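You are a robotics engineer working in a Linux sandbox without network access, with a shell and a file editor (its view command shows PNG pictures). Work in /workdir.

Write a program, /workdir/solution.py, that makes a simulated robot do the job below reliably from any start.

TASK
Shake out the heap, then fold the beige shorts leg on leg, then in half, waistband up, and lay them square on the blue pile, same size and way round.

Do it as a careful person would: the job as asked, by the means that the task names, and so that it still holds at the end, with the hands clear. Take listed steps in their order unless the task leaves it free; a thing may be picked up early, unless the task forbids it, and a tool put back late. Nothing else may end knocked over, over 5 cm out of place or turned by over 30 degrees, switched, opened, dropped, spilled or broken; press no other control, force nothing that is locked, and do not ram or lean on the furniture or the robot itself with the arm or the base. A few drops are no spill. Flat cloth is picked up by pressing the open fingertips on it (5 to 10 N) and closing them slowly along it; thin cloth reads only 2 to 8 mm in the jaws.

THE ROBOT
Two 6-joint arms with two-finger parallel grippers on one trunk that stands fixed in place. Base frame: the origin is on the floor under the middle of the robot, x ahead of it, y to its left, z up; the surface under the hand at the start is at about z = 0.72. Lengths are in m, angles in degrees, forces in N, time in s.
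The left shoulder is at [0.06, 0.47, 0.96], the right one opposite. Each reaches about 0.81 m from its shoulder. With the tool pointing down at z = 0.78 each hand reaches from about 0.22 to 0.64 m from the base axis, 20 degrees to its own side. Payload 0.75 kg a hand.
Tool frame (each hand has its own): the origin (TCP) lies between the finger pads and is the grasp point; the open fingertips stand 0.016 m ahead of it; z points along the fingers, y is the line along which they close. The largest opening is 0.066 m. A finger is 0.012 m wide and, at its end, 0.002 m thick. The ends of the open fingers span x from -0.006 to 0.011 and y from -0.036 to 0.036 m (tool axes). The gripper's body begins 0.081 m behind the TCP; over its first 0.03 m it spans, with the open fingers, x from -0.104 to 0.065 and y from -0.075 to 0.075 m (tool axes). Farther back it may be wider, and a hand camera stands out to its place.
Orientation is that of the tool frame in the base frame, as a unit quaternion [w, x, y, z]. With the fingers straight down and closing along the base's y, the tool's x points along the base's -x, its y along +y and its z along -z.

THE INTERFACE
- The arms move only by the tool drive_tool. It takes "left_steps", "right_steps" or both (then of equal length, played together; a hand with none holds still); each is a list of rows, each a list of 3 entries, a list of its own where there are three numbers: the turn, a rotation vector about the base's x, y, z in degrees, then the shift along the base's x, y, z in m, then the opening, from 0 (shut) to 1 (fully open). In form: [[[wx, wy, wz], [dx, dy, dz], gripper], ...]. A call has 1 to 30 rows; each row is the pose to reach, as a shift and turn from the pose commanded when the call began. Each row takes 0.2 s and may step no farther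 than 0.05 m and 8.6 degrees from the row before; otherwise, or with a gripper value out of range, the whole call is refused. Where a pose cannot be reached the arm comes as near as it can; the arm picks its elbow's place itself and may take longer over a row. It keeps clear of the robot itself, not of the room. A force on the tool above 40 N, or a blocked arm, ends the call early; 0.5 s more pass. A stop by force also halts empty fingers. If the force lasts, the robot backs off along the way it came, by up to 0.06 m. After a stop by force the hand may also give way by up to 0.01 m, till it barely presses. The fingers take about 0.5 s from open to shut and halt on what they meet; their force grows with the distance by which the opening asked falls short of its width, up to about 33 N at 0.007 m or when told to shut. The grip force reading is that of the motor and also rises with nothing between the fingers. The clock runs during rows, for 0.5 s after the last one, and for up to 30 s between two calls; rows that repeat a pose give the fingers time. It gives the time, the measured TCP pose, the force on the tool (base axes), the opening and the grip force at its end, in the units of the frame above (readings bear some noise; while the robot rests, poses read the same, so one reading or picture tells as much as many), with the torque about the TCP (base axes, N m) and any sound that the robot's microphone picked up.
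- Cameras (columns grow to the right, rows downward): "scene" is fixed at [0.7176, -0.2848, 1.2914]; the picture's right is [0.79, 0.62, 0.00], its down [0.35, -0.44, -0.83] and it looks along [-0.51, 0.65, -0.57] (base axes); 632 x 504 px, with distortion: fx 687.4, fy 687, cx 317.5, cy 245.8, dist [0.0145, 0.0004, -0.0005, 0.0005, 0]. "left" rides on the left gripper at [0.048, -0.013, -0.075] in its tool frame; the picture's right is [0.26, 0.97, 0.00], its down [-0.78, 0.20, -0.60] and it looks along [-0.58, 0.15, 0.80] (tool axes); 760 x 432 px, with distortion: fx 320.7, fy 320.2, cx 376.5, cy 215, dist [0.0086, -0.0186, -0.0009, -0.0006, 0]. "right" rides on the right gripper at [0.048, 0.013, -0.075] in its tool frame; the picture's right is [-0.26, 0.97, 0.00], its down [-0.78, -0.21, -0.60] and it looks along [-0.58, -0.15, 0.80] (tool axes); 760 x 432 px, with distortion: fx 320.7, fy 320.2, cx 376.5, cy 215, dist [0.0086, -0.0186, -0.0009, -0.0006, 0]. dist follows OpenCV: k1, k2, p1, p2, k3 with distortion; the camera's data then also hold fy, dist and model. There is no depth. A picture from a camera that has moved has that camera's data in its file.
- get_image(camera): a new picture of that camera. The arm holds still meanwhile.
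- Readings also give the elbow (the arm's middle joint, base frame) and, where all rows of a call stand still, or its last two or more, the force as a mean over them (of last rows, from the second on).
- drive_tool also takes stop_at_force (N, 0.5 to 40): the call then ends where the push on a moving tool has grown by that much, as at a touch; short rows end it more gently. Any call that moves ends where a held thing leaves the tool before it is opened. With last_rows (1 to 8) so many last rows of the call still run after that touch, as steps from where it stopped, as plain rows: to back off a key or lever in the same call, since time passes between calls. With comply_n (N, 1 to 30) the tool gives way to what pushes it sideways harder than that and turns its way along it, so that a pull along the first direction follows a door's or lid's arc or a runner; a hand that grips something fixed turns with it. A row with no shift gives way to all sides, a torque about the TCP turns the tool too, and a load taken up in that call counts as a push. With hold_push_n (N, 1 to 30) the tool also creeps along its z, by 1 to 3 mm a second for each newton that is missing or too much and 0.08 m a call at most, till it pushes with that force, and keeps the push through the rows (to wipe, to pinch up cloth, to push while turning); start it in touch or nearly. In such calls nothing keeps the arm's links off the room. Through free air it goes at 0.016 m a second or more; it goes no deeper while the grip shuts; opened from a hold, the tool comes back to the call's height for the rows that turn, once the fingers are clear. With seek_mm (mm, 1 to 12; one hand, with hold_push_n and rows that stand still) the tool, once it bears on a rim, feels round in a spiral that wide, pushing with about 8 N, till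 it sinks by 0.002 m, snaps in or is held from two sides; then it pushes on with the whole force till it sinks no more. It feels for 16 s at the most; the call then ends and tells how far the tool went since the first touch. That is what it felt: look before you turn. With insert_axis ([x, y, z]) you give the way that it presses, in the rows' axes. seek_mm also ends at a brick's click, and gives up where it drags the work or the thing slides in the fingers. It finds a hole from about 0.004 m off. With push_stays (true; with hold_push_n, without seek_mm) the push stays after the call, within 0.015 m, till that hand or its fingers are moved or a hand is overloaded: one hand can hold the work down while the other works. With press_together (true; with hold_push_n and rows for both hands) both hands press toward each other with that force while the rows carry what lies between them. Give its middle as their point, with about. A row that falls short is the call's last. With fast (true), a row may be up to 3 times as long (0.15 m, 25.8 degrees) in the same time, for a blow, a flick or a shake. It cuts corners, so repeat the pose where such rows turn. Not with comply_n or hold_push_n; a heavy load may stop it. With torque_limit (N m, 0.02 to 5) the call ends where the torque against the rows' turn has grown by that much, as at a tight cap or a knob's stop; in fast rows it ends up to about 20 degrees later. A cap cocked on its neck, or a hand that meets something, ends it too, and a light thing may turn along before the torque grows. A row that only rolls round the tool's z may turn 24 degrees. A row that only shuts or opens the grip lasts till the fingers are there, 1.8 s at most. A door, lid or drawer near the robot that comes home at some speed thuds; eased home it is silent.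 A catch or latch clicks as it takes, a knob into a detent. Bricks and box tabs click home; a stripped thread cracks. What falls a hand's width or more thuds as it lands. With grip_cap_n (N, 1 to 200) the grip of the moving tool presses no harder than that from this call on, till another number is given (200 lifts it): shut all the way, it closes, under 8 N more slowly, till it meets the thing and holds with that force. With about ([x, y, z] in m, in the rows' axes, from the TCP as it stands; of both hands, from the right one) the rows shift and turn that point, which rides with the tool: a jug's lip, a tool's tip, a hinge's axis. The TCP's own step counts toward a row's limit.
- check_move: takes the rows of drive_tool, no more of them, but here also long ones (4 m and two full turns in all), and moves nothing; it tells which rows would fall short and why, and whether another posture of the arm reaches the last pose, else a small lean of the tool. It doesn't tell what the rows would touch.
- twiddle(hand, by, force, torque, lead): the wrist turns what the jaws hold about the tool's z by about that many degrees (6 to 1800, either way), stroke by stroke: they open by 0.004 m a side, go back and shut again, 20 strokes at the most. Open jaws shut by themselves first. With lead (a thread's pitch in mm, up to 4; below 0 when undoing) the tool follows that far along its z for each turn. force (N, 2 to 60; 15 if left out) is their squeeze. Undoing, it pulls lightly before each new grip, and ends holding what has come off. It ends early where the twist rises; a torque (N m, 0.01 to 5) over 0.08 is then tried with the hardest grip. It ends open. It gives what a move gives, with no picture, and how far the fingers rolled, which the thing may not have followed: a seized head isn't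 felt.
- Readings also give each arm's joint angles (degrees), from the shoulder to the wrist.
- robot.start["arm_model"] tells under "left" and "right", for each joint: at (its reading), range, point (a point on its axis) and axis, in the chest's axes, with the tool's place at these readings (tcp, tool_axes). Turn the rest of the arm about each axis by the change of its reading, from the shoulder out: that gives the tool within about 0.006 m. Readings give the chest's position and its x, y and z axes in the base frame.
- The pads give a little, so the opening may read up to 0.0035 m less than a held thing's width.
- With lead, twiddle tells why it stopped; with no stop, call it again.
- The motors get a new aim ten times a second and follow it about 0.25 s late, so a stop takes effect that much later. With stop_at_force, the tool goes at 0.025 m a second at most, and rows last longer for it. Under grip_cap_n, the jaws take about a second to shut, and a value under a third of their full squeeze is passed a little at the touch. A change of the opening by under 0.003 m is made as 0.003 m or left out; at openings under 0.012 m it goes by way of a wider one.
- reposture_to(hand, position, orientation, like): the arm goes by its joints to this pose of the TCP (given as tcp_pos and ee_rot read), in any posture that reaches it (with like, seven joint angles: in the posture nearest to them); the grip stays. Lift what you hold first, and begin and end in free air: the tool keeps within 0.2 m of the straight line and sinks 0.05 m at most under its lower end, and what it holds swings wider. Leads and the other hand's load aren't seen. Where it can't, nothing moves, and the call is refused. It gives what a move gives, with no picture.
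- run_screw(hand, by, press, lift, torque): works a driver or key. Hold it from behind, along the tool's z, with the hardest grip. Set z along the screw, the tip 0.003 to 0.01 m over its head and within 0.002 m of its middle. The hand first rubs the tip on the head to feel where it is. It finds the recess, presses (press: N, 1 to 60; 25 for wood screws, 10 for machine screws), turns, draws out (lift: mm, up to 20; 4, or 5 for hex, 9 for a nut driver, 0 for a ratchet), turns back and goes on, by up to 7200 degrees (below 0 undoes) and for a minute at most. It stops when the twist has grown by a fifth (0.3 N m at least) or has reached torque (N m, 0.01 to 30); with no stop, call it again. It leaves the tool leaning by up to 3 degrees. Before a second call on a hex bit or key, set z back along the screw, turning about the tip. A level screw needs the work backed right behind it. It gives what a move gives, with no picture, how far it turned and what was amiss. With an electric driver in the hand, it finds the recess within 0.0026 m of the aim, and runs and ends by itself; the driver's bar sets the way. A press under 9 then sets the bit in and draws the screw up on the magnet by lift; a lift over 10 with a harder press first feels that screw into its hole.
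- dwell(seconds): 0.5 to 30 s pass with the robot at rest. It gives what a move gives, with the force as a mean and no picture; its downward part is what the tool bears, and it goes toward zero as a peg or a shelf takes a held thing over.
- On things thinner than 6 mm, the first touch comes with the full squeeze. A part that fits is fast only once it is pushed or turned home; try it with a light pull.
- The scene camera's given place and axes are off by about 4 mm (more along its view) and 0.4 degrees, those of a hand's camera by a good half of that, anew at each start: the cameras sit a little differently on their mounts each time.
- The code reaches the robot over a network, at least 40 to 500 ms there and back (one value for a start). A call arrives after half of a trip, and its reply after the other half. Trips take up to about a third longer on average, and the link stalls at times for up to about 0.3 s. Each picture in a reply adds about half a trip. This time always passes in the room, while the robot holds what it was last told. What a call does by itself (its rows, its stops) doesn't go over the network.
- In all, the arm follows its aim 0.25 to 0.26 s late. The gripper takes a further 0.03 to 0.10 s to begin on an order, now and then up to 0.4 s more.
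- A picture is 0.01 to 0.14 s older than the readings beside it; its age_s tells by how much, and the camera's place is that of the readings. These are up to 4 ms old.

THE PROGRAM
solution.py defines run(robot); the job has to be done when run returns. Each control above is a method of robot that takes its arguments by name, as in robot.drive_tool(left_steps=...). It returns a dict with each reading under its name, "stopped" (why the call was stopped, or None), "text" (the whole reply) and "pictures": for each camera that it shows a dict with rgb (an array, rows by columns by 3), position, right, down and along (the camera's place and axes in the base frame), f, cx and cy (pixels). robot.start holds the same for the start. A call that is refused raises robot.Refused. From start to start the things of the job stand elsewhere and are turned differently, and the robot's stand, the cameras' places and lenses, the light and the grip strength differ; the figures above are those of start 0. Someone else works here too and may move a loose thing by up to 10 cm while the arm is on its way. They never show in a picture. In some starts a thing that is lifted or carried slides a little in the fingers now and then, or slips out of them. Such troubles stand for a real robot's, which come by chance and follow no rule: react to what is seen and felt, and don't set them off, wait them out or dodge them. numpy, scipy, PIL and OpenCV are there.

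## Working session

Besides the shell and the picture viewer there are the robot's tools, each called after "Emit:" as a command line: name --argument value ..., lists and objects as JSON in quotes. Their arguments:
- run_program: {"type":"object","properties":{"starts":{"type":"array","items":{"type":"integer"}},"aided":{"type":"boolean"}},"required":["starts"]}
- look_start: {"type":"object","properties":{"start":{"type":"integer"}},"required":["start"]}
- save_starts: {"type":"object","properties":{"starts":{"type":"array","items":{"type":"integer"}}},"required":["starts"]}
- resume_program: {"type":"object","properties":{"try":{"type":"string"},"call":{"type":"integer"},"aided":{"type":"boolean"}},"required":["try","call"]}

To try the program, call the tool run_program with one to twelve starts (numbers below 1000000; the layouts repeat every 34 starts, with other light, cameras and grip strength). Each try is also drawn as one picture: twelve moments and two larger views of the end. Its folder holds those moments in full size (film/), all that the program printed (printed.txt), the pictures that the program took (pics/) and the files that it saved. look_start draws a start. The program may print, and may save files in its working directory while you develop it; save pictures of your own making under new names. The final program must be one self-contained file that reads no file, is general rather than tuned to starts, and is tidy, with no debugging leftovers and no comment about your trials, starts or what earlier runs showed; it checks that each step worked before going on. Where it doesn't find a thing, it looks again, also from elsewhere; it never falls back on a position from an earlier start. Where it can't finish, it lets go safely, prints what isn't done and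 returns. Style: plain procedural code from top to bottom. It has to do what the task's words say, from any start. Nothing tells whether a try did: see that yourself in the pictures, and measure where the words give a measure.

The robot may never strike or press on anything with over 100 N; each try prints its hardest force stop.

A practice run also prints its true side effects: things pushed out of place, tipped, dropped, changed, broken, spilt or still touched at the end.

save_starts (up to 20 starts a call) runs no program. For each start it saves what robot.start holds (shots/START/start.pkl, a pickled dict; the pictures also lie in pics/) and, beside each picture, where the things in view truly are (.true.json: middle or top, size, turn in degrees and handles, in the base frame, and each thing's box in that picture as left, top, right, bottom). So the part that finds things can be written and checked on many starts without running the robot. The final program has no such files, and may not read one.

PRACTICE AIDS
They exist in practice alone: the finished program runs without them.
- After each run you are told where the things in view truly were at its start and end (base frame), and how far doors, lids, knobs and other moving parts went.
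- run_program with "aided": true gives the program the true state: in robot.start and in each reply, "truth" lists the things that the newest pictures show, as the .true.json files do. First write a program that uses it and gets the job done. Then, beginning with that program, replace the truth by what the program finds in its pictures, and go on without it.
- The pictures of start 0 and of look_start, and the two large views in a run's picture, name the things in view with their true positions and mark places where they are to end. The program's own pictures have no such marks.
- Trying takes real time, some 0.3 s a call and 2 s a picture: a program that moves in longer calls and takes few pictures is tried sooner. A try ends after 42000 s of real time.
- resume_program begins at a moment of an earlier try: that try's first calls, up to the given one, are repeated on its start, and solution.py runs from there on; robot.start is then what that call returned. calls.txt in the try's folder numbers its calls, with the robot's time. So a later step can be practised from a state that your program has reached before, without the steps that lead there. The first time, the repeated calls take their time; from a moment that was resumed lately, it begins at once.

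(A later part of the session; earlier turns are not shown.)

```bash
cd /workdir/dev; sed -n 262,475p d_job.py
```

```text
    """Carries an edge between the hands; a station is its middle, its yaw, the row length and the tools' lean."""
    move({h: [carry(h, middle + at(SIDE[h] * span / 2 * towards(yaw + 90), 0), yaw + S['facing'][h], step, lean)
              for middle, yaw, step, lean in stations] for h in HANDS})
    return holds(HANDS)


def fling(lane):
    """Shakes the shorts by their waistband, swings them out along the lane and draws them back to its start."""
    far = max((s for s in np.arange(0.2, 0.42, 0.01)
               if all(distance(h, within(lane, (s, SIDE[h] * WAIST_SPAN / 2))) < FARTHEST for h in HANDS)), default=0.2)
    stroke = np.interp(far, (0.25, 0.33), (0.35, 0.3))
    track = [(far - stroke, 1.31, 0.08, 57), (far, 1.27, stroke / 2.9, 66), (far + 0.008, 1.265, 0.1, 66),
             (far + 0.008, 1.16, 0.12, 63), (far - 0.03, 1.06, 0.12, 54), (0.13, 0.86, 0.07, 27), (0.03, 0.77, 0.045, 0),
             (0, TABLE + 0.012, 0.03, 0)]
    stations = [(at(within(lane, (s, 0)), z), lane[2], step, lean) for s, z, step, lean in track]
    if not (carry_between(WAIST_SPAN - 0.05, [([0.36, lane[1], 1.0], 0, 0.06, 30)])
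            and carry_between(WAIST_SPAN, stations[:1]) and shake(HANDS, 3, 2)):
        return False
    note('fling', lane, float(far))  # DEV
    return carry_between(WAIST_SPAN, stations[1:])


def free_lane():
    """The place from which the table is free for the open shorts, between the pile and the basket."""
    pile, basket = box_corners(S['fit']['board'])[2, 1], cells_of(S['clutter'])[:, 1].max(initial=-1)
    return np.array([max(0.31, S['near'] + 0.08), min(pile - 0.225, np.clip(basket + 0.19, 0.03, 0.07)), 5])


def put_down():
    """Shakes out what the hands still hold and draws it down onto the table; marks the held point as the next to take."""
    lane, held = free_lane(), [h for h in HANDS if holds([h])]
    if len(held) == 2:
        span = np.linalg.norm(fingertip('left') - fingertip('right'))
        carry_between(span, [(at(within(lane, (0.12, 0)), 1.0), 0, 0.06, 33)])
        release(['right'])
    for h in held[:1]:
        points = [at(within(lane, (s, -0.04)), TABLE + z) for s, z in CORNER_TRACK]
        move({OTHER[h]: [rest_way(OTHER[h])]})
        move({h: [carry(h, at(fingertip(h), max(fingertip(h)[2], 1.05)), tool_yaw(h)), carry(h, points[0], tool_yaw(h), 0.08)]})
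        shake([h], 2)
        move({h: [carry(h, p, tool_yaw(h), 0.06) for p in points[1:]]})
        S['tip'], S['middle'] = (fingertip(h)[:2], -towards(lane[2])), within(lane, (0.16, 0))
        release([h], -towards(lane[2]))


# ---------------------------------------------------------------- making room

def mark_basket(place):
    S['basket'][[0, 1, 4]] = place
    S['clutter'] = box_mask(S['basket'], 0.008)


def see_basket():
    """Looks for the basket about where it was left; whether it was seen."""
    tag('basket')  # DEV
    guess, shape = place_of(S['basket']), box_corners(S['basket'] * [0, 0, 1, 1, 0])
    for height, swing in ((0.5, 0), (0.58, -20)):
        seen = basket_evidence(look({'right': guess[:2]}, height, (swing,), ['left']))
        place = best_fit(seen, shape, guess, guess[:2], 0.3, 60)
        note('basket', place, [TR.get('work basket', {}).get(k) for k in ('centre', 'yaw')])  # DEV
        if seen[polygon_mask(within(place, shape))].mean() > 0.45:
            mark_basket(place)
            return True
    return False


def wall_pose(place):
    """The pose in which the right hand holds the near end of the basket's right wall when the basket is at place."""
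    p = at(within(place, [0.05, 0] - S['basket'][2:4] / 2), TABLE + BASKET_HEIGHT - 0.014)
    tools = [orient(place[2], lean, place[2]) for lean in sorted(range(0, 57, 2), key=lambda lean: abs(lean - 32))]
    return p, next((tool for tool in tools if reachable('right', p, tool, 0.008)), tools[0])


def slide_basket(goal):
    """The right hand slides the basket by its wall to the place goal; whether it was then seen there."""
    for _ in range(3):
        poses = [wall_pose(place) for place in np.linspace(place_of(S['basket']), goal, 5)]
        p, tool = poses[0]
        if move({'right': [way(p + 0.1 * UP, tool, 1, 0.11, by_joints=True), way(p + 0.05 * UP), way(p, rows=2)]}, tries=1):
            move({'right': [way(grip=0, rows=4)]}, hold=1, grip_cap_n=WALL_GRIP)
        if holds(['right']):
            move({'right': [way(*pose, step=0.03) for pose in poses[1:]]})
            mark_basket(goal)
        p, tool = S['right'][:2]
        move({'right': [way(grip=0.7, rows=3), way(p + 0.06 * (UP - tool.apply(UP)), rows=3)]}, grip_cap_n=200)
        if not see_basket():
            return False
        if np.linalg.norm(S['basket'][:2] - goal[:2]) < 0.025 and abs(S['basket'][4] - goal[2]) < 12:
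            return True
    return False


def far_corner():
    """The place in the table's far right corner where the basket is out of the way."""
    table = S['fit']['table']
    return np.r_[within(place_of(table), ((table - S['basket'])[2:4] / 2 - 0.012) * [1, -1]), table[4]]


# ---------------------------------------------------------------- shaking out

def see_heap(spread, attempt):
    """Where the cloth lies and where the table is bare; a heap is seen from close by, spread shorts by both hands."""
    if not spread:
        return find_cloth(look({'left': S['middle']}, 0.42 + 0.04 * attempt, (0, SWING), ['right']))
    views = look({h: S['middle'] + [0.01, 0.16 * SIDE[h]] for h in HANDS}, 0.52 + 0.02 * attempt)
    move({h: [rest_way(h)] for h in HANDS})
    return find_cloth(views)


def take_first_corner():
    """The left hand pinches the marked corner, else the one most like the waistband's; the right one fetches it if need be."""
    spread = S['tip'] is not None
    for attempt in range(5):
        tag('heap')  # DEV
        cloth, bare = see_heap(spread or attempt > 2, attempt)
        if cloth is None:
            continue
        S['middle'] = cells_of(cloth).mean(0)
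        corners = (find_tip(cloth, *S['tip']) if S['tip'] else []) + sorted(find_corners(cloth, bare), key=roundness)
        dev_corner(corners, (2, 3))  # DEV
        choices = ((h, corner, corner_bite(h, corner, facing, 0.016)) for corner in corners[:4]
                   for h, facing in (('left', 180), ('right', 0), ('right', 180)))
        h, corner, bite = next((choice for choice in choices if choice[2][2] is not None), (None,) * 3)
        if not (bite and pinch({h: bite}, cloth, 0.72, 0)):
            S['tip'] = S['tip'] if attempt < 2 else None
        elif h == 'right':
            put_down()
        elif attempt >= 2 or holds([h], most=ONE_CORNER):
            return True
        else:
            outward = -unit(sum(corner['edges']))
            S['tip'] = corner['point'] + 0.03 * outward, outward
            set_back([h], 0.03 * outward)
    return False


def far_corners(cloth, bare, goal):
    """The corners near goal that may end the waistband, whose other end the left hand holds."""
    held, found = fingertip('left'), []
    for corner in find_corners(cloth, bare):
        span, to_hand = np.linalg.norm(at(corner['point'], TABLE) - held), unit(held[:2] - corner['point'])
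        if (0.26 < span < 0.38 and max(edge @ to_hand for edge in corner['edges']) > 0.3
                and np.linalg.norm(corner['point'] - goal) < 0.13 and roundness(corner) < 8):
            found.append(corner)
    dev_corner(sorted(found, key=roundness), (2, 3), find_corners(cloth, bare), held)  # DEV
    return sorted(found, key=roundness)


def take_second_corner():
    """Shakes the shorts from the left hand, lays them out in a curve, and pinches the waistband's far corner."""
    goal = np.array([max(0.33, S['near'] + 0.14), min(0.05, box_corners(S['fit']['board'])[:, 1].min() - 0.24)])
    shear = np.array([[1, max(0.05 - goal[1], 0) / 0.55], [0, 1]])
    over_pile = PILE_HEIGHT * (goal[1] < 0.05)
    here, twist = S['left'][0], -inverse('left', *S['left'][:2])[0][5]
    S['tip'], S['middle'] = None, goal + [0.1, 0.08]
    move({'left': [dangle(here[:2], here[2] + 0.1, 0.05, twist, 0), dangle(goal + [0.055, 0.05], 1.41 + over_pile, 0.08)],
          'right': [way(), rest_way('right')]})
    if not shake(['left'], 2):
        return False
    move({'left': [dangle(goal + offset @ shear, z + share * over_pile, step) for offset, z, share, step in FAN_TRACK]})
    for offset, aim, height in PEELING:
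        move({'left': [dangle(goal + offset @ shear, 0.875, 0.04)]})
        if not holds(['left']):
            break
        tag('fan%d' % (100 * offset[1]))  # DEV
        cloth, bare = find_cloth(look({'right': goal + aim}, height))
        for corner in far_corners(cloth, bare, goal)[:1] if cloth is not None else ():
            if pinch({'right': corner_bite('right', corner, 0, 0.018, best_lean=28)}, cloth, 0.72):
                S['facing'] = {'left': 90, 'right': 90}
                return holds(HANDS)
    return False


def lay_flat(unroll):
    """Flings the shorts out and lets go; the right hand may first draw them on to unroll. Gives the waistband's ends."""
    lane = free_lane()
    S['middle'] = within(lane, (0.1, 0))
    if not fling(lane):
        return None
    ends = np.array([fingertip(h)[:2] + [-0.03, INSET * SIDE[h]] for h in HANDS])
    if not unroll:
        release(HANDS, BACK)
        return ends
    drag = 0.05 * towards(lane[2] - 90)
    release(['left'], BACK)
    move({'right': [way(S['right'][0] + at(drag, 0.006), rows=4)]})
    release(['right'], BACK)
    return ends + 0.7 * drag


def coverage(bare, left, right):
    """The share of the table that is covered, of what open shorts would cover behind a waistband with these ends."""
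    shape = [(0.0, 0.18), (0.2, 0.24), (0.4, 0.24), (0.4, -0.24), (0.2, -0.24), (0.0, -0.18)]
    return 1 - bare[polygon_mask(within(np.r_[(left + right) / 2, heading(left - right) - 90], shape))].mean()


def shake_out():
    """From the heap to shorts that lie open with their waistband towards the robot; gives them and their centre line."""
    if not (take_first_corner() and take_second_corner()):
        return None
    ends = lay_flat(True)
    for attempt, (least_cover, least_width) in enumerate(((1.0, 1.0), (0.9, 0.368), (0.89, 0.362), (0.87, 0.355))):
        if ends is None:
            break
        tag('flat')  # DEV
        cloth, bare = find_cloth(look({h: S['middle'] + [0.01, 0.16 * SIDE[h]] for h in HANDS}, 0.58))
        if cloth is None:
            break
        left, right = ends = waist_ends(cloth, *ends)
        width, across, down = np.linalg.norm(left - right), unit(left - right), towards(heading(left - right) - 90)
        waist, covered = edge_point(cloth, (left + right) / 2, -down), coverage(bare, left, right)
        length = (edge_point(cloth, waist + (RISE + LEG) * down, down, 0.07) - waist) @ down
        note('flat', left, right, float(width), float(covered)); truth('flat'); note('centre', waist, float(length))  # DEV
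        S['tip'] = left, unit(across - down)
```

```bash
cd /workdir/dev; cat c_find.py; cat devlib.py; cat e26.py; cat edit.py
```

```text
def find_cloth(views):
    """Where the beige cloth covers the table, and where bare table was seen."""
    kinds = np.array([top_view(view, TABLE + 0.006) for view in views])
    bare = morph((kinds == GREEN).any(0), cv2.MORPH_OPEN, 0.004)
    tan = (kinds == TAN).any(0) & ~bare & box_mask(S['fit']['table'], -0.006) & ~box_mask(S['fit']['board'], 0.008)
    found = blobs(morph(morph(tan, cv2.MORPH_CLOSE, 0.002), cv2.MORPH_OPEN, 0.002))
    warmth = np.zeros(MAP_SHAPE)
    for view, kind in zip(views, kinds):
        rgb = top_view(view, TABLE + 0.006, 'rgb') + 3.0
        warmth += (kind == TAN) * (1 - rgb[..., 2] / rgb[..., 0])
    warmth /= np.maximum((kinds == TAN).sum(0), 1)
    found = [blob for blob in found if cells_of(blob)[:, 1].min() < S['fit']['board'][1]]
    return max(found, key=lambda blob: (warmth[blob] ** 2).sum()) if found else None, bare


def find_corners(cloth, bare):
    """The corners of the cloth's outline that stand against bare table."""
    line = outline(cloth)
    length = np.r_[0, np.cumsum(np.linalg.norm(np.diff(line[::2], axis=0), axis=1))]
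    line = np.stack([np.interp(np.arange(0, length[-1], CELL), length, axis) for axis in line[::2].T], 1)
    back, ahead = unit(np.roll(line, 7, 0) - line), unit(np.roll(line, -7, 0) - line)
    opening = (heading(back.T) - heading(ahead.T)) % 360
    near_bare = morph(bare, cv2.MORPH_DILATE, 0.008)
    corners = []
    for i in np.flatnonzero(opening < 140):
        if np.roll(opening, 8 - i)[:17].argmin() != 8:
            continue
        arms = [line[(i + way_round * np.arange(3, 17)) % len(line)] for way_round in (1, -1)]
        edges = [unit(arm[7:].mean(0) - arm[:7].mean(0)) for arm in arms]
        angle = (heading(edges[1]) - heading(edges[0])) % 360
        if not 40 < angle < 135 or sample(near_bare, np.vstack(arms)).mean() < 0.8:
            continue
        reach = np.linalg.solve(np.array([edges[0], -edges[1]]).T, arms[1].mean(0) - arms[0].mean(0))
        point = arms[0].mean(0) + reach[0] * edges[0]
        runs = []
        for way_round, edge in zip((1, -1), edges):
            rest = line[(i + way_round * np.arange(4, 120)) % len(line)] - point
            astray = np.abs(rest @ towards(heading(edge) + 90)) > 0.002 + 0.1 * np.abs(rest @ edge)
            runs.append(CELL * (4 + np.r_[astray, True].argmax()))
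        ring = point + 0.045 * towards(np.arange(0, 360, 5)).T
        corners.append({'point': point, 'edges': edges, 'angle': angle, 'runs': runs,
                        'blunt': np.linalg.norm(line - point, axis=1).min(), 'crowd': sample(cloth, ring).mean()})
    return corners


def find_tip(cloth, point, outward):
    """The bit of the cloth near point that lies farthest outward, as a list of one corner or of none."""
    cells = cells_of(cloth)
    near = cells[np.linalg.norm(cells - point, axis=1) < 0.07]
    if len(near) == 0:
        return []
    tip = near[near @ outward > (near @ outward).max() - CELL].mean(0)
    inward = heading(cells[np.linalg.norm(cells - tip, axis=1) < 0.035].mean(0) - tip)
    return [{'point': tip, 'edges': [towards(inward - 45), towards(inward + 45)], 'blunt': 0.0}]


def roundness(corner):
    """Small for the sharp square corner of a waistband, large for a fold."""
    return corner['blunt'] / 0.002 + abs(corner['angle'] - 90) / 12 + abs(corner['crowd'] - 0.26) / 0.04


def edge_point(cloth, point, outward, lane=0.012):
    """Where the cloth ends on the way outward through point."""
    along, across = np.meshgrid(np.arange(-0.07, 0.07, CELL), np.linspace(-lane, lane, 7))
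    inside = sample(cloth, point + along[..., None] * outward + across[..., None] * towards(heading(outward) + 90))
    return point + outward * (along[inside].max() if inside.any() else 0.0)


def edge_line(cloth, a, b):
    """A place on the edge that runs about from a to b with the cloth on its left, headed along it."""
    outward = towards(heading(b - a) - 90)
    edge = np.array([edge_point(cloth, a + (b - a) * s, outward, CELL) for s in np.linspace(0.08, 0.92, 20)])
    fit = cv2.fitLine(np.float32(edge), cv2.DIST_L1, 0, 1e-4, 1e-4).ravel()
    return np.r_[fit[2:], heading(fit[:2] * np.sign(fit[:2] @ (b - a)))]


def waist_ends(cloth, left, right):
    """The two ends of the waistband's edge, which lies towards the robot from about left to about right."""
    edge, ends = edge_line(cloth, left, right), []
    outward = towards(edge[2] - 90)
    for guess, sideways in ((left, -towards(edge[2])), (right, towards(edge[2]))):
        end = within(edge, (seen_from(edge, guess)[0], 0.024))
        end = edge_point(cloth, end, sideways, 0.006) + 0.024 * outward
        ends.append(edge_point(cloth, end - 0.022 * sideways, outward) + 0.022 * sideways)
    return ends


def find_inseam(view, hem, down):
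    """Where the legs meet on the line of the hems: at the sharpest line that runs along them."""
    offsets = np.arange(0.1, -0.1, -CELL / 2)
    line = hem + offsets[:, None] * towards(heading(down) + 90)
    grid = line - np.arange(0.012, 0.09, CELL)[:, None, None] * down
    pixels = np.float32(project(view, np.dstack([grid, np.full(grid.shape[:2], TABLE + 0.012)])))
    strip = np.log(cv2.remap(np.float32(view['rgb'][..., 0]) + 10, pixels, None, cv2.INTER_LINEAR, borderMode=cv2.BORDER_REPLICATE))
    fine, coarse = (cv2.GaussianBlur(strip, (0, 0), blur, sigmaY=2) for blur in (1.2, 2.4))
    sharp = cv2.GaussianBlur(((fine - coarse) ** 2).mean(0)[None], (0, 0), 12)[0]
    return line[min(np.argmax(sharp * (1 - (offsets / 0.1) ** 2) ** 2), np.argmax(offsets < -0.045))]


def fold_corner(cloth, planned):
    """Where the second fold is to meet the first one, headed down the legs of the doubled shorts."""
    place = planned
    for _ in range(2):
        fold = edge_line(cloth, *within(place, [(-0.2, 0), (0.06, 0)]))
        waist, hem = (edge_line(cloth, *within(place, end)) for end in ([(-RISE, 0.18), (-RISE, 0.04)], [(LEG, 0.07), (LEG, 0.25)]))
        along = seen_from(fold, [waist[:2], hem[:2], planned[:2]])[:, 0] + [S['pile'][2], -LEG - 0.004, -0.004] - ROLL
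        place = np.r_[within(fold, (np.clip(along[0], np.median(along) - 0.008, np.median(along) + 0.008), 0)), fold[2]]
    note('along', along - along[2])  # DEV
    return place


def misfit(cloth, shape, ignored=False):
    """How far the cloth sticks out of an outline or falls short of it, away from the board and the ignored cells."""
    inside, counted = polygon_mask(shape), ~(box_mask(S['fit']['board'], 0.03) | ignored)
    return max(-depth_in(a)[b & counted].min(initial=0) for a, b in ((inside, cloth), (cloth, inside)))


def doubled_misfit(cloth, place):
    """The same for the outline of shorts that lie leg on leg."""
    middle = within(place, DOUBLED.mean(0))
    shape = DOUBLED - DOUBLED.mean(0)
    return misfit(cloth, within(best_fit(np.float32(cloth) * 2 - 1, shape, np.r_[middle, place[2]], middle, 0.3, 15), shape))


def cloth_shift(view, cloth, point):
    """How far the cloth's outline near point lies from its place in the map; None if it is gone."""
    kind, centre, span = top_view(view, TABLE + 0.008), tuple(np.round(to_cell(point))), 12
    tan = (kind == TAN) & ~box_mask(S['fit']['board'], 0.012)
    seen = cv2.getRectSubPix(np.float32(tan) - np.isin(kind, (GREEN, BLUE, GREY_BLUE)), (49, 49), centre)
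    if np.abs(seen).sum() < 200:
        return np.zeros(2)
    known = cv2.getRectSubPix(np.float32(cloth) * 2 - 1, (49 + 2 * span,) * 2, centre)
    agreement = cv2.matchTemplate(known, seen, cv2.TM_CCORR).ravel() / np.abs(seen).sum()
    shifts = (span - np.mgrid[:2 * span + 1, :2 * span + 1][::-1].reshape(2, -1).T) * CELL
    best = np.argmax(agreement - 2.5 * np.linalg.norm(shifts, axis=1))
    note('track', np.round(shifts[best] * 1000), float(agreement[best]))  # DEV
    return shifts[best] if agreement[best] > 0.55 else None


def cast(view, line, height, level):
    """The cells of a level that the view shows in line with an outline this high above the table."""
    eye = view['place']
    return polygon_mask(eye[:2] + (line - eye[:2]) * (eye[2] - level) / (eye[2] - TABLE - height))


def cloth_evidence(views, level):
    """Cell by cell, 1 where the views show cloth at this level, -1 where they show none, 0 where they can't tell."""
    seen = np.zeros(MAP_SHAPE, np.float32)
    for view in views:
        kind, top = top_view(view, level), cast(view, within(place_of(S['pile']), S['shape']), PILE_HEIGHT, level)
        wood = morph(cast(view, box_corners(S['fit']['board']), BOARD_THICKNESS, level) & ~top, cv2.MORPH_DILATE, 0.006)
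        seen += np.float32((kind == TAN) & ~wood) - np.isin(kind, (GREEN, BLUE))
    return np.clip(seen, -1, 1)


def basket_evidence(views):
    """The same for the grey basket, at the level of its rim."""
    seen, level = np.zeros(MAP_SHAPE, np.float32), TABLE + BASKET_HEIGHT
    for view in views:
        kind, table = top_view(view, level), cast(view, box_corners(S['fit']['table']), 0, level)
        seen += np.isin(kind, (BLUE, GREY_BLUE)) | (kind == 0) & morph(table, cv2.MORPH_ERODE, 0.01)
        seen -= 4 * (kind == GREEN) + (kind == TAN)
    return np.clip(seen, -1, 1) * (box_mask(S['fit']['table'], 0.03) & ~box_mask(S['fit']['board'], 0.08))


def find_basket(views):
    """A box around the basket's rim, or None."""
    grey = morph(morph(basket_evidence(views) > 0, cv2.MORPH_CLOSE, 0.006), cv2.MORPH_OPEN, 0.04)
    found = [blob for blob in blobs(grey) if cells_of(blob)[:, 1].max() < S['fit']['board'][1]]
    return fit_box(found[0]) if found else None


def best_fit(seen, shape, guess, pivot, stiffness, span=35):
    """The place near guess where an outline covers most evidence; it turns freely about pivot, and shifts against stiffness."""
    half, fits = 125, []
    patch = cv2.getRectSubPix(cv2.GaussianBlur(seen, (0, 0), 4), (2 * (half + span) + 1,) * 2, tuple(to_cell(guess)))
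    shifts = (np.mgrid[:2 * span + 1, :2 * span + 1][::-1].reshape(2, -1).T - span) * CELL
    for turn in range(-25, 26):
        line = np.int32(np.round(within(np.array([half, half, guess[2] + turn]), shape / CELL)))
        stencil = cv2.fillPoly(np.zeros((2 * half + 1,) * 2, np.float32), [line], 1)
        swing = within(np.r_[pivot, turn], guess[:2] - pivot) - guess[:2]
        score = cv2.matchTemplate(patch, stencil, cv2.TM_CCORR).ravel() - stiffness * ((shifts - swing) ** 2).sum(1) / CELL ** 2
        fits.append((score.max() - 0.3 * turn ** 2, guess + np.r_[shifts[score.argmax()], turn]))
    return max(fits, key=lambda fit: fit[0])[1]


def find_shape(views, guess, pivot, stiffness, lifted=False):
    """The place near guess of cloth with the pile's outline; its near edge is left out if that is lifted."""
    on_pile = sample(box_mask(S['pile']), within(guess, 0.7 * S['shape'])).mean()
    seen = cloth_evidence(views, TABLE + 0.012 + PILE_HEIGHT * on_pile)
    if lifted:
        seen[box_mask(np.r_[within(guess, (-0.17, 0)), 0.2, 0.5, guess[2]])] = 0
    return best_fit(seen, S['shape'], guess, pivot, stiffness)
import time,pickle,warnings
warnings.filterwarnings('ignore')
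T0=time.time(); TR={}; LOG=[]; D={'tag':'survey'}
def note(*a):
    with open('log.txt','a') as f: print('[%d|%.1f]'%(time.time()-T0,S['reply']['time_s']),*[np.round(x,3).tolist() if isinstance(x,(np.ndarray,float)) else x for x in a],file=f)
def report(tag,hands=HANDS):
    r=S['reply']
    for h in hands:
        m=measured(h); note(tag,h,m[0],'err',np.round((m[0]-S[h][0])*1000).astype(int),'r',np.round(np.degrees((S[h][1].inv()*m[1]).as_rotvec()),1),'Fz',r[h+'_force'][2],'w',r[h+'_width']*1000,'g',r[h+'_grasp_force'])
def absorb(r):
    for t in r.get('truth',[]) or []:
        if t['name'].startswith('folded') and t['centre'][2]<0.745: continue
        TR[t['name']]=t
def truth(tag=''):
    t=TR.get('beige shorts')
    if t: note('  TRUTH',tag,t['own_corners'],'neck',t['neck'],'top',t['top_z'],'open',t['lies_open'],{k:v for k,v in t.items() if k not in('name','box','own_corners','neck','centre','top_z','lies_open','corners')} or '',t['corners'] if tag in('folded','end') else '')
    return t
def tag(t): D['tag']=t
def record(h,r,tag=None):
    absorb(r)
    LOG.append(dict(h=h,tag=tag or D['tag'],truth=dict(TR),t=S['reply']['time_s'],reply={k:v for k,v in S['reply'].items() if k not in('pictures','text','truth')}))
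    pickle.dump(LOG,open('log.pkl','wb'))
    pickle.dump({k:v for k,v in S.items() if k in('fit','near','shape','basket','pile','middle','hints')},open('state.pkl','wb'))
def snap(h,tag):
    r=S['robot'].get_image(camera=h); record(h,r,tag); return truth(tag) if any(t['name']=='beige shorts' for t in r.get('truth') or []) else None
def dev_start():
    robot=S['robot']
    for h in HANDS+('scene',): record(h,robot.start,'start')
    D['v']=v=int(abs(robot.start['left_tcp_pos'][0])*1e4); globals().update(variant(v)); note('start',v,variant(v))
def dev_corner(corners,idx,every=None,held=None):
    t=TR.get('beige shorts')
    def miss(c): return min(np.linalg.norm(c['point']-t['own_corners'][i][:2]) for i in idx) if t else 0
    truth(D['tag'])
    for c in (corners if every is None else every)[:6]: note('   corner','*' if miss(c)<.033 else ' ',c['point'],*(('tip',) if 'angle' not in c else (round(c['angle']),'round',round(roundness(c),1))),'span',0. if held is None else float(np.linalg.norm(at(c['point'],TABLE)-held)))
    if corners and miss(corners[0])>0.033: note('VISION WRONG',corners[0]['point'])
    return [c for c in corners if miss(c)<=0.033]
def dev_corners(): return TR['beige shorts']['own_corners']+[TR['beige shorts']['neck']] if 'beige shorts' in TR else np.zeros((4,3))
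def dev_hang(): pass
def dev_bites(*a): note('bites',[(b[0].round(3).tolist(),None if b[2] is None else (round(heading(b[2].apply([-1,0,0]))),round(np.degrees(np.arccos(-.99999*b[2].apply(UP)[2]))))) for b in a])
def dev_astray(a,attempt): return a
DEV_END=620
def variant(v):
    return {'LEVER':0.3} if v%2==0 else {}
class DevStop(Exception): pass
_record=record
def record(*a):
    _record(*a)
    if S['reply']['time_s']>DEV_END+60*(D['tag'] in('basket','carry','end','final')) and not globals().get('MOCK'): raise DevStop
_so=shake_out
def shake_out():
    D['restarts']=D.get('restarts',-1)+1; note('PASS',D['restarts'])
    return _so()
_fs=fold_and_stack
def fold_and_stack():
    r=_fs(); note('RESULT',r); return r
_run=run
def run(robot):
    try: _run(robot)
    except DevStop: print('dev stop')
import re
def swap(s,name,new):
    m=re.search(r'^def %s\(.*?(?=^def |^# ----|\Z)'%name,s,re.S|re.M); assert m,name
    return s[:m.start()]+(new.strip('\n')+'\n\n\n' if new else '')+s[m.end():]
def rep(s,a,b):
    assert s.count(a)==1,(s.count(a),a)
    return s.replace(a,b)
```

```bash
cd /workdir/dev; sed -n 475,530p d_job.py; cat t_mf.py; cat mock.py | head -120
```

```text
        S['tip'] = left, unit(across - down)
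        if length > 0.42 and covered > least_cover and least_width < width < 0.395:
            return cloth, waist, down, length
        if attempt == 3 or covered < 0.8 or width > 0.4 or attempt and length < 0.42:
            break
        bites = {h: edge_bite(h, end - SIDE[h] * across * INSET, -down, [heading(-SIDE[h] * across)]) for h, end in zip(HANDS, ends)}
        if pinch(bites, cloth):
            ends = lay_flat(attempt and width < 0.362)
    return None


# ---------------------------------------------------------------- folding

def free_table(overlap):
    """How far each cell lies from the table's edge, the basket and the board, whose rim may be overlapped."""
    return depth_in(box_mask(S['fit']['table']) & ~S['clutter'] & ~box_mask(S['fit']['board'], -overlap))


def clearance(room, place, corners):
    """The least room along the outline with these corners at a place."""
    return sample(room, within(place, np.linspace(corners, np.roll(corners, 1, 0), 6))).min()


def doubled_place():
    """Where the doubled shorts are to lie: as near as there is room to where both hands reach their fold line best."""
    room = free_table(0.04)

    def cost(place):
        return (((place - HANDIEST) / [0.03, 0.04, 6]) ** 2).sum() + 3 * np.exp(-clearance(room, place, DOUBLED * [1, 1.1]) / 0.02)

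    return min((np.array([x, y, turn]) for x in np.arange(0.56, 0.63, 0.01) for y in np.arange(-0.04, 0.2, 0.01)
                for turn in range(85, 110, 3)), key=cost)


def folded_place():
    """Where the corner between both folds is to lie so that the shorts trail from there square onto the pile."""
    room, goal, final = free_table(0.01), box_corners(S['pile'])[1], S['pile'][4]

    def cost(place):
        length = np.linalg.norm(goal - place[:2])
        steer = 0.19 * (final - place[2]) / length
        astray = wrap(heading(goal - place[:2]) - (final + place[2]) / 2 - 123 - steer)
        far_left, far_right, near_right = within(place, [(0.335, -0.02), (0.335, -0.25), (0, -0.25)])
        margins = np.r_[clearance(room, place, [(0, 0), (0.34, 0), (0.34, -0.2), (0.26, -0.31), (0, -0.3)]),
                        near_right[0] - NEAREST, 0.77 - distance('left', far_left), 0.77 - distance('right', far_right)]
        return np.exp(-margins / 0.02).sum() + (steer / 25) ** 2 + (astray / 12) ** 2 + length

    return min((np.array([x, y, turn]) for x in np.arange(0.28, 0.52, 0.015) for y in np.arange(0.04, 0.46, 0.015)
                for turn in range(-45, 11, 5)), key=cost)


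def hang_and_lay(span, track, lane, lean):
    """Lifts the line between the hands till both halves hang from it, then lays them down along the lane to its start."""
    tips = [fingertip(h)[:2] for h in HANDS]
    here = np.r_[np.mean(tips, 0), heading(tips[0] - tips[1]) - 90]
    S['facing'] = {h: tool_yaw(h) - here[2] for h in HANDS}
from t_base import *
import re
from multiprocessing import Pool
def one(d):
    out=[]
    try:
        run,s=map(int,re.findall(r'(\d+)_start(\d+)',d)[0]); L=runlog(run,s); st=pickle.load(open(d+'/state.pkl','rb')); S.update(st); txt=open(d+'/log.txt').read()
    except Exception as x: return out
    if 'shape' not in st: return out
    S['clutter']=np.zeros(MAP_SHAPE,bool)
    for m in re.finditer(r'\|([\d.]+)\] folded (\[.*?\])',txt):
        e=min((e for e in L if e['tag']=='folded' and e['h']=='right'),key=lambda e:abs(e['t']-float(m[1])),default=None)
        if e is None: continue
        place=np.array(eval(m[2])); v=settle(V(e)); cloth=find_cloth([v])[0]
        if cloth is None: continue
        hand=np.r_[e['reply']['left_tcp_pos'][:2],place[2]]
        behind=box_mask(np.r_[within(hand,(0,.1)),.28,.4,place[2]])
        t=e['truth']['beige shorts']; c=np.array(t['own_corners'])[:,:2]
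        inside=polygon_mask(within(place,S['shape'])); cnt=~(box_mask(S['fit']['board'],.03)|behind)
        o=-depth_in(inside)[cloth&cnt].min(initial=0); i=-depth_in(cloth)[inside&cnt].min(initial=0)
        x=((cloth^inside)&cnt).sum()*CELL**2*1e4
        im=rgbmap([v],.73); poly(im,within(place,S['shape']),(255,0,0))
        for k,p in enumerate(t['own_corners']): cv2.circle(im,cp(p),5,[(255,255,0),(0,255,255),(255,0,0),(255,0,255)][k],2)
        cx,cy=place[:2]; im=cv2.resize(pic(np.pad(im,((0,200),(0,200),(0,0))),cx-.24,cx+.24,cy-.24,cy+.24),(480,480))
        out.append((max(o,i),o,i,x,np.linalg.norm(c[0]-c[1]),np.linalg.norm(c[2]-c[3]),'%d:%d@%d'%(run,s,e['t']),im))
    return out
R=sum(Pool(4).map(one,sorted(sum((glob.glob('/workdir/runs/%s_start*'%r) for r in sys.argv[1].split(',')),[]))),[])
R.sort(key=lambda r:-r[0]); ims=[]
for r in R[:28]: print(r[6].ljust(12),'out %.0f in %.0f xor %.0f hem %.0f W %.0f'%(r[1]*1000,r[2]*1000,r[3],r[4]*1000,r[5]*1000))
print(len(R),'rest: max xor',max([r[3] for r in R[28:]],default=0),'max hem',max([r[4] for r in R[28:]],default=0))
mont([lab(r[7],'%s %.0f'%(r[6],r[0]*1000)) for r in R[:15]],'/workdir/tmp/a.png',5,380)
import sys,pickle,json,numpy as np,os,time
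from scipy.spatial.transform import Rotation as Rot
sys.path.insert(0,'/workdir/dev')
import lib0
from u import runlog,load
from t_arm import gap
FAULT=float(os.environ.get('FAULT',0))
class R:
    class Refused(Exception): pass
    def __init__(s,n):
        s.start=pickle.load(open(f'/workdir/shots/{n%34}/start.pkl','rb')); s.r=dict(s.start); s.n=n; s.L=[]; import glob; d=sorted(glob.glob(f'/workdir/runs/02[5-7]_start{n}'))[-1]; s.state=pickle.load(open(d+'/state.pkl','rb')); s.log=pickle.load(open(d+'/log.pkl','rb')); s.txt=open(d+'/log.txt').read()
        s.c={h:(np.array(s.r[h+'_tcp_pos']),Rot.from_quat(np.roll(s.r[h+'_ee_rot'],-1))) for h in('left','right')}; s.t=time.time()
    def drive_tool(s,fast=False,**k):
        r=dict(s.r); n=0; T={}
        if time.time()-s.t>1.2: print('   compute',round(time.time()-s.t,1),g['D']['tag'])
        assert not (fast and 'hold_push_n' in k)
        for h in('left','right'):
            rows=k.get(h+'_steps')
            if rows is None: continue
            assert 1<=len(rows)<=30 and n in(0,len(rows)); n=len(rows)
            p0,R0=s.c[h];pp,RR=p0,R0;bad=0
            for w,d,gr in rows:
                p=p0+d;Q=Rot.from_rotvec(np.radians(w))*R0
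                assert np.linalg.norm(p-pp)<=(0.15 if fast else 0.05) and np.degrees((Q*RR.inv()).magnitude())<=(25.8 if fast else 8.6)
                if not lib0.ok(h,p,Q) and not bad: print(s.n,'t',round(r['time_s'],1),g['D']['tag'],'unreach',h,p.round(3),lib0.ik(h,p,Q));bad=1
                pp,RR=p,Q; T.setdefault(h,[]).append((p,Q))
                if 'clutter' in g['S'] and g['D']['tag'] not in('survey','basket') and not bad and not g['clears_clutter'](*g['with_errors'](h,p,Q,1)): print(s.n,'t',round(r['time_s'],1),g['D']['tag'],'clutter',h,p.round(3));bad=1
            if 'hold_push_n' in k: p=p-[0,0,0.003]
            s.c[h]=(p-[0,0,0.005*('hold_push_n' in k)],Q)
            r[h+'_tcp_pos']=p.tolist();r[h+'_ee_rot']=lib0.r2q(Q);r[h+'_width']=max(gr*0.066,(0.003 if g.get('LT')=='heap' else 0.005) if np.random.rand()>=FAULT else np.random.choice([0,0.002,0.012]))
        gs=[gap(*[T[h][i] if h in T else s.c[h] for h in('left','right')]) for i in range(n)]; gg=min(gs)
        if gg[0]<.115: i=gs.index(gg); print(s.n,'t',round(r['time_s'],1),g['D']['tag'],'gap',gg,'row',i,'/',n,'end',gs[-1][0],[(T[h][i] if h in T else s.c[h])[0].round(2) for h in('left','right')])
        if s.L: r.update({k:v for k,v in s.L[0]['reply'].items() if 'joint' in k})
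        r['time_s']+=0.2*n+0.7;s.r=r;s.t=time.time();return dict(r)
    def get_image(s,camera):
        s.r['time_s']+=0.3
        return {'pictures':{camera:s.start['pictures'][camera]},'truth':[]}
def fake(g):
    real=g['find_cloth']; rp=g['find_pile']; S=g['S']; A=np.array
    def find_cloth(views):
        t=g['LT']=g['D']['tag']
        if t=='heap':
            w=A(r.W[3][:2]) if not g['D'].get('restarts') else S['middle']+[-.1,-.05]; sg=1 if w[0]>S['middle'][0] else -1; w=w+sg*0.016*g['towards'](18)
            P=[w,w+sg*.15*g['towards'](153),w+sg*.21*g['towards'](198),w+sg*.15*g['towards'](243)]
        if t[:3]=='fan': h=g['fingertip']('left')[:2]; P=[h+[0,-.1],h+[-.285,-.02],h+[-.24,.2],h+[-.1,.15]]
        if t=='trail': sg=1 if g['fingertip']('left')[0]>g['fingertip']('right')[0] else -1; P=g['within'](A([.31,0,25*sg]),A([(0,0),(.12,.1),(.3,.1),(.3,-.1),(.12,-.1)])+[np.random.choice([.02,.06,.15]),0])
        D=A([(-.278,0),(0,0),(.2,.04),(.2,.305),(0,.28),(-.278,.185)]); F=np.r_[D[1:],(D*[1,-1])[:0:-1]]
        if t=='flat': a,b=g['ENDS']; g['FP']=np.r_[(a+b)/2,g['heading'](a-b)-90]; P=g['within'](g['FP'],F+[.278,0])
        if t[:3]=='gap': F[[1,-1],1]=0; P=g['within'](g['FP'],F+[.14-.035*int(t[3]),0])
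        if t=='doubled': P=g['within'](g['doubled_place'](),g['DOUBLED'])
        if t=='folded': P=g['within'](g['folded_place'](),[[0,0],[.275,0],[.275,-.18],[.21,-.2],[.21,-.31],[0,-.27]])
        m=g['polygon_mask'](A(P)); return m,~m
    def survey():
        S.update(r.state); S['fit']['left'][:]=0; S['fit']['right'][:]=0
        r.W=[e for e in r.log if e['tag']=='survey'][-1]['truth']['beige shorts']['own_corners']; S['middle']=np.mean(r.W,0)[:2]
        import re; S['basket']=A(eval(re.search(r'survey \S+ (\[.*?\]|None)',r.txt).group(1))); S['clutter']=g['box_mask'](S['basket'],0.008); return True
    g['survey']=survey
    g['find_cloth']=find_cloth; g['cloth_shift']=lambda *a:np.zeros(2); g['find_pile']=lambda v:rp(v) if g['D']['tag']=='survey' else g['box_mask'](S['pile'])
    rb=g['basket_evidence']; g['basket_evidence']=lambda v:rb(v) if g['D']['tag']=='survey' else np.float32(g['box_mask'](S['basket']))*2-1
    tv=g['top_view']; g['top_view']=lambda v,z,l='kind':np.where(g['box_mask'](S['pile']),3,1) if g['D']['tag']=='pile' else tv(v,z,l)
    g['settle']=lambda v:v; g['find_shape']=lambda v,gs,p,k,lifted=0:gs; g['MOCK']=1; g['misfit']=lambda *a:0.01; g['waist_ends']=lambda c,a,b:[(a+b)/2+k*.19*g['unit'](a-b) for k in(1,-1)]; g['find_inseam']=lambda v,p,d:p; lh=g.get('lay_by_hems'); g['lay_by_hems']=lambda:g.update(ENDS=lh()) or g['ENDS']; lf=g['lay_flat']; g['lay_flat']=lambda u:g.update(ENDS=lf(u)) or g['ENDS']
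os.makedirs('/workdir/tmp/m'+sys.argv[1],exist_ok=True); os.chdir('/workdir/tmp/m'+sys.argv[1])
for n in map(int,sys.argv[1:]):
    if os.path.exists('log.txt'): os.remove('log.txt')
    np.random.seed(n); g={};exec(compile(open('/workdir/solution.py').read(),'/workdir/solution.py','exec'),g); r=R(n); fake(g); g['run'](r); print(n,'time',round(r.r['time_s']),g['D']['tag']); os.system('grep -E "[0-9]] (place|NO LOOK|no tool|RESULT|FORCED)" log.txt | uniq -f1 | cut -c1-150')
```

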